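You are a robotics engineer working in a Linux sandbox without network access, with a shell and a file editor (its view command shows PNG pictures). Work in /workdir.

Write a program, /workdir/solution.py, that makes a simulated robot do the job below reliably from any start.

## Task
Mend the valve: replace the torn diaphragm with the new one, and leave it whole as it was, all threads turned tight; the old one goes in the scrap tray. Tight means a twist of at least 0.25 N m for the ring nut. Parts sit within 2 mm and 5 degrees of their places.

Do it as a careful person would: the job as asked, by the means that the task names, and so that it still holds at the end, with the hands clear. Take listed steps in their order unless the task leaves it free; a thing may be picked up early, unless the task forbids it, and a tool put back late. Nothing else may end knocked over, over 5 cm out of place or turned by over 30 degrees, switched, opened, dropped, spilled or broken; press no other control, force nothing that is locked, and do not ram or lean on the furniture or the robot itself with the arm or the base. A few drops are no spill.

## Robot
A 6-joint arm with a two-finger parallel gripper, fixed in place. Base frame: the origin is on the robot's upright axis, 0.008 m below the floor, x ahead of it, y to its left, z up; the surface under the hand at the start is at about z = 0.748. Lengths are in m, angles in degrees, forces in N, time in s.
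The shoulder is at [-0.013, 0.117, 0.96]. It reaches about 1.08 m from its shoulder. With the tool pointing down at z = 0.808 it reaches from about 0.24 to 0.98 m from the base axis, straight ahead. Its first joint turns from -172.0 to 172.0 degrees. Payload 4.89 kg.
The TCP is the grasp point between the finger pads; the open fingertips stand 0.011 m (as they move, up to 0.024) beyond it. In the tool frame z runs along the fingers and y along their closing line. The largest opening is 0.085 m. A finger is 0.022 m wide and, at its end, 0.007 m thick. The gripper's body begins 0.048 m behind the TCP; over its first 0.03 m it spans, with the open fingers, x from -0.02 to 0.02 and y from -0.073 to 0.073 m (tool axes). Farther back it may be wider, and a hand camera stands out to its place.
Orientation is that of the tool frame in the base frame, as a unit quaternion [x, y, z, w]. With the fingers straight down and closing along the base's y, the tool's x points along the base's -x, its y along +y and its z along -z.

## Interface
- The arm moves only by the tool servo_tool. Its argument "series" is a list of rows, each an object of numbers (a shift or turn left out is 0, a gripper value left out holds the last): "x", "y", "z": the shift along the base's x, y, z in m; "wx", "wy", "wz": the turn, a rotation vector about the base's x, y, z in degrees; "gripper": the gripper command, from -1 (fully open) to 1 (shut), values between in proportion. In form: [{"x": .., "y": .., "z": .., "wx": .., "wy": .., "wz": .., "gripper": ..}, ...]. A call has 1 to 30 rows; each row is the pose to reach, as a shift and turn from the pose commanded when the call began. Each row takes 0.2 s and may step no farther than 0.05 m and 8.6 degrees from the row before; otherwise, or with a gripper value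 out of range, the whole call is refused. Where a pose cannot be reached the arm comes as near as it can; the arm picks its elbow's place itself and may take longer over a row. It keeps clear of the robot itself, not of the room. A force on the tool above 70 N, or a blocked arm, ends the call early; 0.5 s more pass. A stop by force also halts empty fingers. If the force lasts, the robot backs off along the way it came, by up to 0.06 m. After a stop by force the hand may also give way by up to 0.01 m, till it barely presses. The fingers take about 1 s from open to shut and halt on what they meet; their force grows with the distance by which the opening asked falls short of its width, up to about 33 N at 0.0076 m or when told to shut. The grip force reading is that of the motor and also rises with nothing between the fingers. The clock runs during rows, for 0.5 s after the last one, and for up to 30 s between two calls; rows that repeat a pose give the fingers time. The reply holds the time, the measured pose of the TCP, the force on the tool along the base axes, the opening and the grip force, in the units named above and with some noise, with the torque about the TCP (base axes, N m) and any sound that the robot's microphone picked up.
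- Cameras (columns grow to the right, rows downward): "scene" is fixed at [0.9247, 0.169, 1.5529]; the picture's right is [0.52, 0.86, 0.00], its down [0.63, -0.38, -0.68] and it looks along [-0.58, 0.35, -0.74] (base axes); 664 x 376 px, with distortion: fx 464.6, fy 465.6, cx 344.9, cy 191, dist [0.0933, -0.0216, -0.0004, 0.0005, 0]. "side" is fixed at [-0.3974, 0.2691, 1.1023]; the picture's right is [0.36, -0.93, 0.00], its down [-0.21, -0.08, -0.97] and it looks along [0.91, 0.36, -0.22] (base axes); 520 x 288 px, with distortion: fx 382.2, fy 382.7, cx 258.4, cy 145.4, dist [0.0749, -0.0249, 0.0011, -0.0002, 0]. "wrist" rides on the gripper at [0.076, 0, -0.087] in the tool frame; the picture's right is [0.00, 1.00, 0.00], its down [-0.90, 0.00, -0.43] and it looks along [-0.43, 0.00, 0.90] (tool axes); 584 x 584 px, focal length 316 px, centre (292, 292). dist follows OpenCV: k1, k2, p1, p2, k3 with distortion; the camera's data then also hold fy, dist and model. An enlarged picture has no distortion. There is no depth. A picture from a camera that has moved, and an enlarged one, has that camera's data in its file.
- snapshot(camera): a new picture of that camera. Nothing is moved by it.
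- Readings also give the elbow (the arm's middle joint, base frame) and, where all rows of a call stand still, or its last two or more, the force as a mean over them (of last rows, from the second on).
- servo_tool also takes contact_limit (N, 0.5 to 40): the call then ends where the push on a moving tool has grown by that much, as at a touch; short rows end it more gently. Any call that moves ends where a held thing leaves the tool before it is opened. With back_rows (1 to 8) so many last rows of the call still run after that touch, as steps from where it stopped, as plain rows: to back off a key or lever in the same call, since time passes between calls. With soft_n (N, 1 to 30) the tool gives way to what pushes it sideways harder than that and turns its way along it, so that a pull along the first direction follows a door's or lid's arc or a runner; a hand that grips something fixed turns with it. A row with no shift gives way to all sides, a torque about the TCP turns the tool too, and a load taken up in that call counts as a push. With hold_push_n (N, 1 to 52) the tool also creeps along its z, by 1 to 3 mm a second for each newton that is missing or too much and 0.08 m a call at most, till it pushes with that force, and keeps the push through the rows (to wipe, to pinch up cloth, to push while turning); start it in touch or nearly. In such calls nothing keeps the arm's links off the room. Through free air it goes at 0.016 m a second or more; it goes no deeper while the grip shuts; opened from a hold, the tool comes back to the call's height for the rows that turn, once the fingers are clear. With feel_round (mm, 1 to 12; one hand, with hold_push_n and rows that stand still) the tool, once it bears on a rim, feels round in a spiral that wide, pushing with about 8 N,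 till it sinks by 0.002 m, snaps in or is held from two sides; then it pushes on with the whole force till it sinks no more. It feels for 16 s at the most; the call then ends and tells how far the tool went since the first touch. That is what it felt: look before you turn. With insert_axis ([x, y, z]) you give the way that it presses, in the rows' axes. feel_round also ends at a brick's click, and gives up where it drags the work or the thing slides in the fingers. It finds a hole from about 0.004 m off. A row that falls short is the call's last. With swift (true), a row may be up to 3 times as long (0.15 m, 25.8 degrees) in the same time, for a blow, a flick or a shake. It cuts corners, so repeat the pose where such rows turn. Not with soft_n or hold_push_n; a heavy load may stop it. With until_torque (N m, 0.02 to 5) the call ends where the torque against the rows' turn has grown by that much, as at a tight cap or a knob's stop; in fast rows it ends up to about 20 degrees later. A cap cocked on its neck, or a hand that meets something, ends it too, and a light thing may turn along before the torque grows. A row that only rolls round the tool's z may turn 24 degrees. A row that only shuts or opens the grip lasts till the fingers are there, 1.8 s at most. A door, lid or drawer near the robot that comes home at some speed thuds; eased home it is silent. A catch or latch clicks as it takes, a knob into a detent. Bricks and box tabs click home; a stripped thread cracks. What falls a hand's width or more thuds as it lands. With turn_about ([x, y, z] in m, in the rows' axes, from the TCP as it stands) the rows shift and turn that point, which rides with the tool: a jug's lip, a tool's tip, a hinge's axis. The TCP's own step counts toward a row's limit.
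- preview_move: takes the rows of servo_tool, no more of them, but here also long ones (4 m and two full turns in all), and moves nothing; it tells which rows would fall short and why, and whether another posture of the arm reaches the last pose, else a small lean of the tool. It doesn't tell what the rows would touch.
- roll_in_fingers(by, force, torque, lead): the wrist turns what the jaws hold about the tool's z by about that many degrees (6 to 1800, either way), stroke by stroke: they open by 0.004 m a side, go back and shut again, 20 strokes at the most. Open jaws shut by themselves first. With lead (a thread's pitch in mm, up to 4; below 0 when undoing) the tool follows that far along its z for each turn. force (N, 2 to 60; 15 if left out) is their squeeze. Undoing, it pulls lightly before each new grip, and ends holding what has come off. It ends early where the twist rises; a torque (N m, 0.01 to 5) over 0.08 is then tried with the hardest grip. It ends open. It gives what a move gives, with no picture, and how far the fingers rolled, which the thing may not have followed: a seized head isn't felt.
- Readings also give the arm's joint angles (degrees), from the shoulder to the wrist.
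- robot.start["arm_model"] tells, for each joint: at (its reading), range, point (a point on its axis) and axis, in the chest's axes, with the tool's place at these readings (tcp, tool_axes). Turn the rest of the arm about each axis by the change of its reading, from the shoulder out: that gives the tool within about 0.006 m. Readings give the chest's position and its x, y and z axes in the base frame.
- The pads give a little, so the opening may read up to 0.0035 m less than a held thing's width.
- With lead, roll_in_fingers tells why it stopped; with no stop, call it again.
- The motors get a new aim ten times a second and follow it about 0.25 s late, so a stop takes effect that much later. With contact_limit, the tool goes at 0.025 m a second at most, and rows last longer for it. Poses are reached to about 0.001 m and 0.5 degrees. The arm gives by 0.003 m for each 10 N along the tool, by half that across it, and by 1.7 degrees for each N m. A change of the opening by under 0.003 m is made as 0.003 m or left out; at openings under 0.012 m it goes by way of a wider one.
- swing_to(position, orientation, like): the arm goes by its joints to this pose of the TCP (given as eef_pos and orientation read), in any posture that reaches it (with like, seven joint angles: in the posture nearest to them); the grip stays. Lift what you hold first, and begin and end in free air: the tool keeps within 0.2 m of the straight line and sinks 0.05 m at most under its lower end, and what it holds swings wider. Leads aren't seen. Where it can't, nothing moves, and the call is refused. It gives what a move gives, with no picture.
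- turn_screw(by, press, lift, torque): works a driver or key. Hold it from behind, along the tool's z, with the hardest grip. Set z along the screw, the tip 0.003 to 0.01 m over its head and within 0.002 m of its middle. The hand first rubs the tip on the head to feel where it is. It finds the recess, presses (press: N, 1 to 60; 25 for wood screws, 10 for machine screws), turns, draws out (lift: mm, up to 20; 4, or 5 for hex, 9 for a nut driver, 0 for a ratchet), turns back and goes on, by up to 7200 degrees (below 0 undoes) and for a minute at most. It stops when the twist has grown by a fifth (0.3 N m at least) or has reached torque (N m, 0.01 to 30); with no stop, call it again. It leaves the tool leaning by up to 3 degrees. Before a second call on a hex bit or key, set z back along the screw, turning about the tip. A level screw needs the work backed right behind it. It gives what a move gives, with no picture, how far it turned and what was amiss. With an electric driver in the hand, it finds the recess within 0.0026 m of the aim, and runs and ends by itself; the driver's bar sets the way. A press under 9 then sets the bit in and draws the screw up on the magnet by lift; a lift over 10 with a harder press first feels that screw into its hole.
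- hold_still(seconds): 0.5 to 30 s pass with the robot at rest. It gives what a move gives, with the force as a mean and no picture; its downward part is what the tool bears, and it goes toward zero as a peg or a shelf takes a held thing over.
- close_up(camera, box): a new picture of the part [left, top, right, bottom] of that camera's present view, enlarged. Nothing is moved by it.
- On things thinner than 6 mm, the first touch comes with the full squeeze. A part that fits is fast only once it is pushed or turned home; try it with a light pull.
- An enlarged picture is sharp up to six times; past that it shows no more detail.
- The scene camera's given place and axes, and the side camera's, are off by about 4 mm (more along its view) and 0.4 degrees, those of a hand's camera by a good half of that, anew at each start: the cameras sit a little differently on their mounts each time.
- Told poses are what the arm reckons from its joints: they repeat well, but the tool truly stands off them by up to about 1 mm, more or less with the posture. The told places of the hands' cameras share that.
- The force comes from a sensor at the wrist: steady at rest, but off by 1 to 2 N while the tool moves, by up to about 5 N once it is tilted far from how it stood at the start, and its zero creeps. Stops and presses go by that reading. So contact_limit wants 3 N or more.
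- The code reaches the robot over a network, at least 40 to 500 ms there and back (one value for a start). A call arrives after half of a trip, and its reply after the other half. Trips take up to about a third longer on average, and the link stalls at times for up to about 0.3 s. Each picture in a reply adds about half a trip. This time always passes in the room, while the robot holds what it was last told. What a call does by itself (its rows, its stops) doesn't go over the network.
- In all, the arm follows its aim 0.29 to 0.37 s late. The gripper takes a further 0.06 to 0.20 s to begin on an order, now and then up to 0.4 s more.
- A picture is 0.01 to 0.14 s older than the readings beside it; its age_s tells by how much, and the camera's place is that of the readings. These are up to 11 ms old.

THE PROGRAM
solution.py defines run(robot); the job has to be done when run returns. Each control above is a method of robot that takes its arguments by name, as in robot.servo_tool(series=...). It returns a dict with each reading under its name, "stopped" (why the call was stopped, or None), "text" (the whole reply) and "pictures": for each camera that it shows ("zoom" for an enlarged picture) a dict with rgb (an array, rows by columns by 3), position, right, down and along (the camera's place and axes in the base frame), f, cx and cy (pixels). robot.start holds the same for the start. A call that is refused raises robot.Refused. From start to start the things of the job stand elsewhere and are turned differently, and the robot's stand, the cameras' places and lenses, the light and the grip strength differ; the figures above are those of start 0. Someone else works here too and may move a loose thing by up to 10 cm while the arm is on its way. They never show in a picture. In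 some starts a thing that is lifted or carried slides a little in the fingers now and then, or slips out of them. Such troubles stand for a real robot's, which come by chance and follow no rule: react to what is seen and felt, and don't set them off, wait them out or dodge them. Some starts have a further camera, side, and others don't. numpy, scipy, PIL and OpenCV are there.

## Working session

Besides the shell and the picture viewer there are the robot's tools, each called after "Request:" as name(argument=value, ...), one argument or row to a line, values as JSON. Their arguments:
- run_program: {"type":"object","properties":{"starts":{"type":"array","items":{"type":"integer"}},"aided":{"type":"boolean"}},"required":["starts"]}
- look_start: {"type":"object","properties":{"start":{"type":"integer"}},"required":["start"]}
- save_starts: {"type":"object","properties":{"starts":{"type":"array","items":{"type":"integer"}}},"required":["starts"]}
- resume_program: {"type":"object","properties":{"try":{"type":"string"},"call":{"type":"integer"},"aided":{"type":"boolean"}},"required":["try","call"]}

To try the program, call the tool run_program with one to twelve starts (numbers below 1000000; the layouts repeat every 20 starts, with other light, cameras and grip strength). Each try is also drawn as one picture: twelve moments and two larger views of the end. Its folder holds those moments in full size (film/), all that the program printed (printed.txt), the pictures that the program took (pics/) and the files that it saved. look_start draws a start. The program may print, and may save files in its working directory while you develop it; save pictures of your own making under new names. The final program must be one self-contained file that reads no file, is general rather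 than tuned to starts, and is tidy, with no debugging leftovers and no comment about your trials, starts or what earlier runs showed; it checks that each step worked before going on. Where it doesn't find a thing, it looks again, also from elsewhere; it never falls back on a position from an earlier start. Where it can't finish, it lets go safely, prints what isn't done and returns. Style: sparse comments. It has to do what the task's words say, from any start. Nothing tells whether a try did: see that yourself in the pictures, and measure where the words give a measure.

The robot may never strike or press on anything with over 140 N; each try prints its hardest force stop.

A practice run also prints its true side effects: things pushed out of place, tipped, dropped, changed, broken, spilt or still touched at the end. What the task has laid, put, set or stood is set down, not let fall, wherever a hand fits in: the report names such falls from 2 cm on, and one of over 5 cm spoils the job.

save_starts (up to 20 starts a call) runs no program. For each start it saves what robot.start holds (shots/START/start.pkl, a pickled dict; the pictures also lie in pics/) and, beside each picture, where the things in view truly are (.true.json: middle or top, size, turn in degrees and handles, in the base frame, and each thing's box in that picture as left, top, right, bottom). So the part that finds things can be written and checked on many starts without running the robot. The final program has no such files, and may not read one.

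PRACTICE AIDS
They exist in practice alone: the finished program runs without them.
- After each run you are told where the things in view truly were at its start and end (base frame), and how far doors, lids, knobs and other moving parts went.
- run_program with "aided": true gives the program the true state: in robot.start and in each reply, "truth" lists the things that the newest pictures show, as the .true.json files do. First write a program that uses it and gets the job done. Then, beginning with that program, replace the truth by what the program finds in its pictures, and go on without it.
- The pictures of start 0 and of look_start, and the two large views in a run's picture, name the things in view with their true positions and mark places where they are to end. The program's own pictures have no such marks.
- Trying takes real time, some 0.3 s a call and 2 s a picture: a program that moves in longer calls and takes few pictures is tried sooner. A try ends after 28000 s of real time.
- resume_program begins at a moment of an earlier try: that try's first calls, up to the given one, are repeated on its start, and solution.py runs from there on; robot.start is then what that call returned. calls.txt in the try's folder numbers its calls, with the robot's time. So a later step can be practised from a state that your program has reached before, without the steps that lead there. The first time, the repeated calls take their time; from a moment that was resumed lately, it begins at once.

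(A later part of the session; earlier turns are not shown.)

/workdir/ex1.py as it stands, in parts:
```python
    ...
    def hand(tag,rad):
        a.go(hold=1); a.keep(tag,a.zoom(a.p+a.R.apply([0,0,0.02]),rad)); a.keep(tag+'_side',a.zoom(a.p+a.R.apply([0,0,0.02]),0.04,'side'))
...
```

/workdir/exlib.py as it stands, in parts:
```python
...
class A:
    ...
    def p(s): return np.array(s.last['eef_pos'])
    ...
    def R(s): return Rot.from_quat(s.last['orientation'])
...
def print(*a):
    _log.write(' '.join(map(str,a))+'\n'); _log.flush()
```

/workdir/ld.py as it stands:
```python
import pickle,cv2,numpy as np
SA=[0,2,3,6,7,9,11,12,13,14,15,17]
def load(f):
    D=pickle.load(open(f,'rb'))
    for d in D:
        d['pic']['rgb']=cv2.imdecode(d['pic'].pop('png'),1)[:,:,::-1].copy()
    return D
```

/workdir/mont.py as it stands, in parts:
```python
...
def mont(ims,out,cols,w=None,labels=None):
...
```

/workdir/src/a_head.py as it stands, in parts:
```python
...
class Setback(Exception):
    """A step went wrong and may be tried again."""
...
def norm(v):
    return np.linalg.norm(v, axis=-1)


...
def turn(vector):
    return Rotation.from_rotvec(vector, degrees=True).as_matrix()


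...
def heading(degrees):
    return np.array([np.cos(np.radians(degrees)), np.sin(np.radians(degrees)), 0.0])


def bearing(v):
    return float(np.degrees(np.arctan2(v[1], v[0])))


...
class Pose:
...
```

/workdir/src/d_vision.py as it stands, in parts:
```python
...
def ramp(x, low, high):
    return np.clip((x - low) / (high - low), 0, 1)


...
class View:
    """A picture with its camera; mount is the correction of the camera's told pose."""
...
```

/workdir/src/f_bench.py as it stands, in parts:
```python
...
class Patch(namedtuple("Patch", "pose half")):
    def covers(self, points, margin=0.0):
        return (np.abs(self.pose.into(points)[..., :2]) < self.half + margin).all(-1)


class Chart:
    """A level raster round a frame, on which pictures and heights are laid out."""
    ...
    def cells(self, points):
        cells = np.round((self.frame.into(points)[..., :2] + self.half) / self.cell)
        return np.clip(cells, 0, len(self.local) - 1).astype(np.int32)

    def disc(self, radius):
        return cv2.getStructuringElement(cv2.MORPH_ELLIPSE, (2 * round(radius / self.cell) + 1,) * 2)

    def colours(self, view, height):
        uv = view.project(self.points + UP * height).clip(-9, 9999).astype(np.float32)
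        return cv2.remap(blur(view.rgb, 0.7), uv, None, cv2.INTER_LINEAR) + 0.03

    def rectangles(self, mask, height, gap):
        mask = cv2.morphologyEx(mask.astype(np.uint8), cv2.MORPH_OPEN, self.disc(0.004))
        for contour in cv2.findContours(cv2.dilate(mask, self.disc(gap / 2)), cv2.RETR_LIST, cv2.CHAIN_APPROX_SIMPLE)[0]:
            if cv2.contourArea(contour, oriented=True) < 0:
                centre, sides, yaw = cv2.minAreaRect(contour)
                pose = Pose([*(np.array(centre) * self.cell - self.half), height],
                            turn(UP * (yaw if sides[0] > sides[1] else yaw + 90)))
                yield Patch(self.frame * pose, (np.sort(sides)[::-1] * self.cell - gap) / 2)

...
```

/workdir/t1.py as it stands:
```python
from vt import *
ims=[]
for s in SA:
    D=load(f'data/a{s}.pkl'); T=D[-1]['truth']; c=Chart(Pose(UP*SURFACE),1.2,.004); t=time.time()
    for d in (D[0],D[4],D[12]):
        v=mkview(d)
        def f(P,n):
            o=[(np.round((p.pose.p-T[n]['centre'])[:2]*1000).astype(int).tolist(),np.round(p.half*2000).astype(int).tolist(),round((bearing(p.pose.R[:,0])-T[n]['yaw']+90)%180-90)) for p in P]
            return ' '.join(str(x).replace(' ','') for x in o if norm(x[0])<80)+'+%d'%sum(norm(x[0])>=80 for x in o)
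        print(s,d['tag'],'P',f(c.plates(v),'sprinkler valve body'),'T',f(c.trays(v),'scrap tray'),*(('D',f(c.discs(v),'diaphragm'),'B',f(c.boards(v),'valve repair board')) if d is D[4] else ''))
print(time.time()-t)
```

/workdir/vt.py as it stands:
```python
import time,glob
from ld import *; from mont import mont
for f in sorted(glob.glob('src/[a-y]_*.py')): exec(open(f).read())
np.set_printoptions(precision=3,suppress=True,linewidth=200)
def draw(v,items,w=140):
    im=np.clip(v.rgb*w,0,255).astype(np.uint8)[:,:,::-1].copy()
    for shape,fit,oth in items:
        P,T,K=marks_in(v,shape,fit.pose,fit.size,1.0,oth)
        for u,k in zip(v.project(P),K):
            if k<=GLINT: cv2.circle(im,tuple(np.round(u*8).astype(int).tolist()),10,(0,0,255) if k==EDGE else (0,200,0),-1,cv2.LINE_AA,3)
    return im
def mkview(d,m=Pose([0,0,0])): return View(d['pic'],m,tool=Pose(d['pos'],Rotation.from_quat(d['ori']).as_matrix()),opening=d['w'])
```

```bash
cd /workdir && python - <<'E'
s=open('src/f_bench.py').read()
a=s.index('    def rectangles'); 
s=s[:a]+'''    def rectangles(self, mask, height, least, gap):
        """The rectangles round the areas of a mask that are longer than least, joined over gaps."""
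        mask = cv2.morphologyEx(mask.astype(np.uint8), cv2.MORPH_OPEN, self.disc(0.004))
        _, areas, stats, _ = cv2.connectedComponentsWithStats(mask)
        mask *= (stats[:, 2:4].max(1) * self.cell > least)[areas]
        for contour in cv2.findContours(cv2.dilate(mask, self.disc(gap / 2)), cv2.RETR_LIST, cv2.CHAIN_APPROX_SIMPLE)[0]:
            if cv2.contourArea(contour, oriented=True) < 0:
                centre, sides, yaw = cv2.minAreaRect(contour)
                pose = Pose([*(np.array(centre) * self.cell - self.half), height],
                            turn(UP * (yaw if sides[0] > sides[1] else yaw + 90)))
                yield Patch(self.frame * pose, (np.sort(sides)[::-1] * self.cell - gap) / 2)

    def patches(self, ratio, height, least, most, gap):
        """Areas with sides between least and most that keep their outline as the threshold rises."""
        found, before = [], []
        for threshold in np.geomspace(0.85, 3, 24):
            now = [p for p in self.rectangles(ratio > threshold, height, least, gap)
                   if least < 2 * p.half[1] and 2 * p.half[0] < most]
            found += [patch for patch in now if not any(p.covers(patch.pose.p) for p in found)
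                      and any(norm(patch.pose.p - p.pose.p) + norm(patch.half - p.half) < 0.008 for p in before)]
            before = now
        return found

    def blue_patches(self, view, height, least, most, gap):
        r, g, b = np.moveaxis(self.colours(view, height), 2, 0)
        return self.patches(b / (0.7 * r + 0.3 * g) * (b > 0.25), height, least, most, gap)

    def plates(self, view):
        return self.blue_patches(view, 0.008, 0.075, 0.24, 0.064)

    def discs(self, view):
        return self.blue_patches(view, 0.0, 0.016, 0.06, 0.008)

    def trays(self, view):
        r, g, _ = np.moveaxis(self.colours(view, 0.018), 2, 0)
        return self.patches(r / g * (r > 1.4 * g), 0.018, 0.06, 0.17, 0.016)


'''
open('src/f_bench.py','w').write(s)
E
sed -i "s/,'B',f(c.boards(v),'valve repair board')//" t1.py && python t1.py | cut -c1-110 | awk '{printf "%s%s", $0, (NR%3?" ; ":"\n")}'; cat > t2.py <<'E'
from vt import *
import json
c=Chart(Pose(UP*SURFACE),1.2,.004)
for s in range(20):
    st=pickle.load(open(f'shots/{s}/start.pkl','rb')); T={t['name']:t for t in json.load(open(f'shots/{s}/pics/000_scene.true.json'))} 
    v=View(st['pictures']['scene']); tr=c.trays(v); P=sorted(c.plates(v),key=lambda p:min([norm(p.pose.p-t.pose.p) for t in tr],default=0))
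    print(s,[np.round(norm((p.pose.p-T['valve bonnet']['centre'])[:2]),3).item() for p in P],len(tr),'r %.3f'%norm((T['valve bonnet']['centre']-SHOULDER)[:2]),st['chest position'],end=' | ')
E
python t2.py
```

```text
0 scene P ([-4,-1],[168,112],-2)+1 T ([-3,-2],[116,88],-2)+1 ; 0 over90 P +0 T ([-5,0],[112,92],-2)+0 D ([4,5],[34,26],21)+4 ; 0 tray P ([8,1],[176,108],-2)+0 T ([-3,2],[108,88],-2)+0
2 scene P ([-1,-6],[181,117],0)+1 T ([4,-10],[119,92],0)+0 ; 2 over90 P +0 T ([4,-3],[111,90],0)+0 D ([-9,6],[40,26],44)+5 ; 2 tray P ([-7,4],[179,109],0)+0 T ([-1,4],[106,85],-1)+0
3 scene P ([12,0],[196,120],1)+1 T ([27,-3],[124,84],1)+0 ; 3 over90 P +1 T ([5,-9],[112,88],1)+0 D ([-5,-7],[37,32],72)+4 ; 3 tray P ([-8,2],[188,116],1)+0 T ([-3,1],[104,84],1)+0
6 scene P ([5,-5],[186,117],0)+0 T ([17,-7],[118,92],0)+0 ; 6 over90 P +0 T ([8,-7],[106,91],0)+0 D ([-10,-2],[34,32],86)+5 ; 6 tray P ([-10,3],[179,109],0)+0 T ([-3,2],[101,87],0)+0
7 scene P ([-8,-7],[174,113],0)+1 T ([0,-12],[118,102],0)+1 ; 7 over90 P +0 T ([8,-6],[109,97],-1)+0 D ([-1,-3],[34,32],1)+3 ; 7 tray P ([-6,0],[176,107],0)+1 T ([-3,0],[104,92],0)+0
9 scene P ([5,-1],[183,120],1)+2 T ([8,-6],[125,103],0)+1 ; 9 over90 P +0 T ([7,-7],[121,101],1)+0 D ([-3,-4],[32,32],-5)+3 ; 9 tray P ([-2,-3],[186,115],0)+0 T ([-2,-3],[117,95],0)+0
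11 scene P ([-5,-1],[181,118],-1)+0 T ([-4,-4],[116,96],2)+0 ; 11 over90 P +0 T ([8,-4],[116,96],2)+0 D ([0,-1],[37,34],-79)+4 ; 11 tray P ([-3,0],[186,115],-1)+0 T ([-1,0],[112,93],-1)+0
12 scene P ([-3,1],[194,118],-1)+0 T ([4,-2],[132,92],2)+1 ; 12 over90 P +0 T ([8,-6],[108,92],2)+0 D ([-2,-4],[37,34],18)+4 ; 12 tray P ([-8,-1],[182,113],-1)+0 T ([-4,-1],[106,89],-2)+0
13 scene P ([2,-6],[170,109],0)+2 T ([10,-9],[115,88],0)+0 ; 13 over90 P +0 T ([8,-4],[104,84],-5)+0 D ([-9,-3],[29,29],-26)+3 ; 13 tray P ([-9,1],[165,103],0)+0 T ([-1,1],[101,80],0)+0
14 scene P ([1,-1],[168,116],-1)+2 T ([10,-3],[124,96],-1)+1 ; 14 over90 P +1 T ([8,-1],[112,84],-1)+0 D ([0,1],[34,34],84)+4 ; 14 tray P ([-1,-5],[172,108],-1)+0 T ([2,-3],[108,80],-1)+0
15 scene P ([22,3],[185,119],0)+2 T ([34,3],[120,96],-3)+1 ; 15 over90 P +0 T ([2,-5],[112,96],-3)+0 D ([-5,4],[40,32],-9)+4 ; 15 tray P ([-5,1],[183,115],-1)+0 T ([-2,1],[110,92],1)+0
17 scene P ([-1,1],[178,113],0)+0 T ([-3,-1],[112,88],-2)+0 ; 17 over90 P +0 T ([9,-7],[113,89],1)+0 D ([-1,-5],[34,32],0)+4 ; 17 tray P ([-8,-1],[174,107],0)+0 T ([-3,-3],[104,84],-2)+0
1.2708652019500732 ; Traceback (most recent call last):
  File "/workdir/t2.py", line 5, in <module>
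    st=pickle.load(open(f'shots/{s}/start.pkl','rb')); T={t['name']:t for t in json.load(open(f'shots/{s}/pics/000_scene.true.json'))}
                                                          ~^^^^^^^^
TypeError: string indices must be integers, not 'str'
```

```bash
cd /workdir && python - <<'E'
s=open('src/f_bench.py').read()
s=s.replace('''    def rectangles(self, mask, height, least, gap):
        """The rectangles round the areas of a mask that are longer than least, joined over gaps."""
''','''    def rectangles(self, mask, height, gap):
''').replace('''        _, areas, stats, _ = cv2.connectedComponentsWithStats(mask)
        mask *= (stats[:, 2:4].max(1) * self.cell > least)[areas]
''','').replace('height, least, gap)\n','height, gap)\n').replace('0.075, 0.24, 0.064','0.07, 0.3, 0.056')
open('src/f_bench.py','w').write(s)
E
head -c 300 shots/0/pics/000_scene.true.json; echo; sed -i "s/true.json'))}/true.json'))['things']}/" t2.py; python t1.py | grep -o '^[0-9]* [a-z0-9]* P [^ ]*' | awk '{printf "%s%s", $0, (NR%3?" ; ":"\n")}'; python t2.py
```

```text
{"time_s": 0.0, "things": [{"name": "diaphragm", "centre": [0.659, 0.49, 0.766], "size": [0.035, 0.035, 0.026], "yaw": 24.0, "tilt": 21, "foot_top_z": [0.746, 0.787], "box": [410, 318, 430, 338]}, {"name": "valve bonnet", "centre": [0.428, 0.557, 0.846], "size": [0.044, 0.044, 0.06], "yaw": 2.0, "ti
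0 scene P ([-6,-2],[169,109],0)+2 ; 0 over90 P ([-2,3],[164,112],-2)+1 ; 0 tray P ([8,1],[176,108],-2)+1
2 scene P ([-1,-6],[182,117],0)+3 ; 2 over90 P ([-3,-1],[173,114],-1)+0 ; 2 tray P ([-7,4],[180,109],0)+1
3 scene P ([54,0],[280,120],1)+1 ; 3 over90 P ([38,-4],[264,120],1)+1 ; 3 tray P ([26,2],[256,116],1)+0
6 scene P ([5,-5],[186,117],0)+3 ; 6 over90 P ([-2,-3],[172,113],0)+1 ; 6 tray P ([-9,3],[178,108],1)+2
7 scene P ([-8,-7],[174,113],0)+3 ; 7 over90 P ([1,-3],[169,111],0)+0 ; 7 tray P ([-6,0],[176,107],0)+0
9 scene P ([5,-1],[184,120],1)+4 ; 9 over90 P ([3,-3],[179,118],0)+0 ; 9 tray P ([-2,-3],[186,115],0)+1
11 scene P ([-5,-1],[181,118],-1)+1 ; 11 over90 P ([0,0],[178,118],0)+0 ; 11 tray P ([-3,0],[186,115],-1)+1
12 scene P ([-3,1],[194,118],-1)+1 ; 12 over90 P ([1,-5],[176,115],-1)+0 ; 12 tray P ([-8,-1],[182,113],-1)+1
13 scene P ([2,-6],[170,109],0)+2 ; 13 over90 P ([-1,-2],[162,107],-1)+0 ; 13 tray P ([-9,1],[165,103],0)+0
14 scene P ([1,-1],[168,116],-1)+3 ; 14 over90 P ([3,1],[164,112],-1)+1 ; 14 tray P ([-1,-5],[172,108],-1)+0
15 scene P ([22,3],[185,119],0)+4 ; 15 over90 P ([-4,-3],[174,116],0)+1 ; 15 tray P ([-5,1],[183,115],-1)+1
17 scene P ([41,3],[261,113],0)+1 ; 17 over90 P ([44,-3],[254,112],0)+0 ; 17 tray P ([26,0],[242,107],0)+0
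0 [0.006, 0.999] 2 r 0.668 [0.0001, -0.0001, 0.96] | 1 [0.008, 0.972, 1.541] 2 r 0.769 [-0.0, 0.0001, 0.96] | 2 [0.006, 0.277, 0.982, 1.01] 1 r 0.816 [-0.0002, -0.0001, 0.9601] | 3 [0.056, 0.838, 1.027] 1 r 0.846 [-0.0, 0.0, 0.9601] | 4 [0.017, 0.32, 0.843, 1.007, 1.029, 1.147] 1 r 0.760 [0.0001, -0.0001, 0.96] | 5 [0.014, 1.162, 0.901, 0.295, 1.133, 1.188, 1.574] 3 r 0.794 [-0.0001, -0.0001, 0.9601] | 6 [0.007, 1.691] 1 r 0.656 [0.0, -0.0, 0.9602] | 7 [0.01, 1.277, 1.01] 2 r 0.658 [-0.0001, 0.0001, 0.96] | 8 [0.008] 1 r 0.750 [0.0, 0.0, 0.9599] | 9 [1.193, 0.005, 1.273, 0.291, 0.911] 2 r 0.764 [0.0, 0.0001, 0.9599] | 10 [0.043, 1.01] 2 r 0.617 [0.0001, -0.0, 0.9599] | 11 [0.004, 0.666] 1 r 0.786 [0.0002, -0.0001, 0.96] | 12 [0.002, 1.608] 2 r 0.619 [0.0, -0.0, 0.9599] | 13 [0.007, 0.965, 1.256] 1 r 0.866 [-0.0001, -0.0001, 0.9599] | 14 [0.003, 0.736, 1.036] 2 r 0.708 [0.0, 0.0001, 0.9601] | 15 [0.024, 1.21, 0.955, 0.959] 2 r 0.771 [0.0, -0.0, 0.96] | 16 [0.004, 0.804] 1 r 0.774 [-0.0001, 0.0, 0.9601] | 17 [0.041] 1 r 0.801 [0.0001, -0.0, 0.96] | 18 [0.011, 0.967, 1.227, 0.285] 4 r 0.692 [0.0002, 0.0002, 0.9601] | 19 [0.001, 0.291] 1 r 0.778 [-0.0, -0.0, 0.9601] | 
```

```bash
cd /workdir && python - <<'E'
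s=open('src/f_bench.py').read()
a=s.index('    def blue_patches')
s=s[:a]+'''    def blueness(self, view):
        r, g, b = np.moveaxis(self.colours(view, 0.005), 2, 0)
        return b / (0.7 * r + 0.3 * g) * (b > 0.25)

    def discs(self, view):
        return [patch.pose.p for patch in self.patches(self.blueness(view), 0.0, 0.016, 0.06, 0.008)]

    def trays(self, view):
        r, g, _ = np.moveaxis(self.colours(view, 0.018), 2, 0)
        return self.patches(r / g * (r > 1.4 * g), 0.018, 0.06, 0.17, 0.016)

    def valves(self, view):
        """Where a green dome may stand on a blue plate, those nearest to a red tray first."""
        r, g, b = np.moveaxis(self.colours(view, 0.088), 2, 0)
        green = ramp(g / np.maximum(r, b), 1.15, 1.35) ** 2 + 1e-4
        weights = [green * plate.covers(self.points) for plate in self.patches(self.blueness(view), 0.0, 0.07, 0.3, 0.056)]
        spots = [np.tensordot(w, self.points) / w.sum() for w in weights]
        trays = self.trays(view)
        return sorted((spot for spot in spots if 0.3 < norm((spot - SHOULDER)[:2]) < 1.0),
                      key=lambda spot: min((norm(spot - tray.pose.p) for tray in trays), default=0))


class Part:
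    """A loose part. In nominal millimetres: it is gripped where it is width wide, at the height hold,
    with the fingertips depth lower; it sits at seat over the valve's origin, and first meets it at entry.
    rests are the tilts at which it can lie.
    """

    def __init__(self, name, shape, width, hold, depth, seat, entry, rests):
        self.name, self.shape, self.rests = name, shape, rests
        self.width, self.hold, self.depth, self.seat, self.entry = width, hold, depth, seat, entry
        self.pose = None


class Bench(Chart):
    """The valve's body and what stands round it; x runs along the pipe and y away from the robot."""
    VALVE_HEIGHT, BOARD_STEP = 58.0, 0.009
    PLATE, PIPE = (79.5, 51.5, 9.0), (78.0, 20.0, 48.0)

    def __init__(self, valve, size, view):
        self.valve, self.size = Pose(valve), size
        foot = valve - UP * self.VALVE_HEIGHT * size
        near = Chart(Pose(foot), 0.14, 0.002)
        blue = near.blueness(view).clip(1, 1.6)
        yaw = max(range(180), key=lambda a: blue[self.block(Pose(foot, turn(UP * a)), self.PLATE).covers(near.points)].mean())
        yaw += 180 * (heading(yaw + 90) @ (foot - SHOULDER) < 0)
        super().__init__(Pose(foot, turn(UP * yaw)), 0.56, 0.002)
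        self.tray = None
        self.survey(view)
        ticks = self.local[0, :, 0]
        edges = []
        for share, limit in ((self.bare[abs(ticks) < 0.04].mean(0), 0.34), (self.bare[:, abs(ticks) < 0.1].mean(1), 0.15)):
            bare = ticks[(share > 0.3) & (abs(ticks) > 0.05)]
            edges.append((bare[bare < 0].max(initial=-limit), bare[bare > 0].min(initial=limit)))
        self.board = Patch(self.frame * Pose([*np.mean(edges, 1), 0]), np.ptp(edges, 1) / 2)
        self.back = max(edges[1][1], 0.12) + 0.03

    def block(self, pose, sides):
        return Patch(pose, np.array(sides[:2]) * self.size)

    def survey(self, view):
        """Notes where the table is bare, where blue discs lie and where the tray stands."""
        rgb = self.colours(view, -self.BOARD_STEP / 2)
        tint, lit = rgb / rgb.sum(2, keepdims=True), rgb.max(2) > 0.4
        off = norm(tint - np.median(tint[lit & (self.local[..., 1] < -0.07)], 0))
        self.bare = lit & (off < 0.5 * np.median(off[lit & (norm(self.local - 0.09 * LEFT) < 0.04)]))
        self.blue_spots = [spot for spot in self.discs(view) if norm(spot - self.frame.p) > 0.08]
        self.spot_tray(view)

    def spot_tray(self, view):
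        near = self.tray.pose.p if self.tray else self.frame.p
        tray = min(self.trays(view), key=lambda patch: norm(patch.pose.p - near), default=None)
        self.tray = tray or self.tray
        return tray

    def floor(self, points):
        level = self.frame.p[2] - self.BOARD_STEP * ~self.board.covers(points)
        level = level + self.PLATE[2] * self.size * self.block(self.frame, self.PLATE).covers(points)
        return level + 0.004 * self.tray.covers(points) if self.tray else level

    def heights(self, parts, margin):
        """How high things stand on each cell, grown sideways by the margin."""
        top = self.floor(self.points)
        # The leaflet leans back from behind the board.
        raised = [(self.local[..., 1] > self.back, np.minimum(2 * (self.local[..., 1] - self.back), 0.27)),
                  (self.block(self.frame, self.PIPE).covers(self.points), self.PIPE[2] * self.size)]
        if self.tray:
            raised.append((self.tray.covers(self.points) & ~self.tray.covers(self.points, -0.008), 0.022))
        for where, height in raised:
            top = np.where(where, self.frame.p[2] + height, top)
        for shape, pose in [(NECK, self.valve)] + [(part.shape, part.pose) for part in parts]:
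            rings = pose.out(shape.hull * self.size).reshape(len(shape.profile), -1, 3)
            for band in np.concatenate([rings[:-1], rings[1:]], 1):
                layer = cv2.fillConvexPoly(np.zeros_like(top), cv2.convexHull(self.cells(band)), band[:, 2].max())
                top = np.maximum(top, layer)
        return cv2.dilate(top.astype(np.float32), self.disc(margin))

    def gap(self, top, points):
        column, row = self.cells(points).T
        return (points[:, 2] - top[row, column]).min()

    def free_spot(self, taken):
        """A bare place on the table, near the valve and in easy reach, with room for the open hand."""
        room = cv2.distanceTransform(cv2.medianBlur(self.bare.astype(np.uint8), 5), cv2.DIST_L2, 5) * self.cell
        for spot in taken:
            room = np.minimum(room, norm((self.points - spot)[..., :2]) - 0.055)
        stretch = norm((self.points - SHOULDER)[..., :2])
        cost = norm(self.local) + 20 * (np.maximum(0.055 - room, 0) + np.maximum(abs(stretch - 0.6) - 0.22, 0))
        best = np.unravel_index(cost.argmin(), cost.shape)
        if room[best] < 0.035:
            raise Setback("there is no free place on the table")
        return self.points[best] - UP * self.BOARD_STEP


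'''
open('src/f_bench.py','w').write(s)
E
cat > t1.py <<'E'
from vt import *
ims=[]
for s in SA:
    D=load(f'data/a{s}.pkl'); T=D[-1]['truth']; c=Chart(Pose(UP*SURFACE),1.2,.004); t=time.time()
    b=T['valve bonnet']; O=np.array([*b['centre'][:2],b['foot_top_z'][0]]); size=T['sprinkler valve body']['size'][0]/159
    v=mkview(D[4]); h=[[(x-O)[:2] for x in c.valves(mkview(d))[:1]] for d in (D[0],D[4])]; t1=time.time()
    B=Bench(O,size,v); t2=time.time(); p=Part('b',BONNET,0,0,0,0,0,0); p.pose=B.valve
    top=B.heights([p],.002); t3=time.time(); taken=[]
    for i in range(4): taken.append(B.free_spot(taken))
    print(s,*h[0],*h[1],'yaw %.0f'%(bearing(B.frame.R[:,0])-T['sprinkler valve body']['yaw']),(B.board.pose.p-T['valve repair board']['centre'])[:2],B.board.half*2-T['valve repair board']['size'][:2],np.array([t1-t,t2-t1,t3-t2]))
    im=np.clip(B.colours(v,0)[:,:,::-1]*140,0,255).astype(np.uint8); im[B.bare]//=2
    for x in taken: cv2.circle(im,tuple(B.cells(x).tolist()),14,(0,255,0))
    for x in B.blue_spots: cv2.circle(im,tuple(B.cells(x).tolist()),14,(255,255,0))
    im[cv2.Canny(np.clip((top-.72)*1500,0,255).astype(np.uint8),10,30)>0]=(0,0,255)
    ims.append(im[130:430,60:500][::-1])
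mont(ims,'tmp/m.png',4,440)
E
python t1.py
```

```text
0 [ 0.008 -0.011] [-0.003 -0.01 ] yaw -1 [-0.002 -0.   ] [0.011 0.006] [0.299 0.266 0.064]
2 [ 0.01  -0.013] [-0.004 -0.013] yaw -4 [0.    0.003] [0.005 0.   ] [0.287 0.213 0.061]
3 [ 0.021 -0.003] [-0.001 -0.015] yaw -0 [-0.    -0.003] [0.007 0.006] [0.265 0.213 0.061]
6 [ 0.019 -0.01 ] [-0.001 -0.016] yaw 0 [-0.001  0.001] [0.005 0.003] [0.286 0.211 0.063]
7 [ 0.004 -0.019] [ 0.001 -0.016] yaw -0 [ 0.07  -0.007] [-0.13   0.004] [0.26  0.22  0.061]
9 [-1.14  -0.046] [ 0.003 -0.015] yaw -0 [ 0.003 -0.   ] [0.01  0.005] [0.289 0.225 0.06 ]
11 [-0.015 -0.01 ] [ 0.    -0.013] yaw -1 [ 0.003 -0.   ] [0.005 0.003] [0.245 0.214 0.061]
12 [ 0.01  -0.003] [-0.    -0.016] yaw -1 [ 0.072 -0.004] [-0.131  0.002] [0.247 0.208 0.065]
13 [ 0.017 -0.015] [-0.    -0.016] yaw -1 [0.    0.002] [0.002 0.001] [0.262 0.213 0.061]
14 [ 0.011 -0.016] [-0.    -0.013] yaw 0 [0.075 0.004] [-0.14   0.003] [0.308 0.206 0.062]
15 [ 0.03  -0.002] [-0.002 -0.012] yaw 0 [-0.002 -0.   ] [0.007 0.004] [0.258 0.214 0.061]
17 [-0.015 -0.004] [ 0.001 -0.017] yaw 0 [ 0.001 -0.001] [0.007 0.004] [0.233 0.201 0.061]
```

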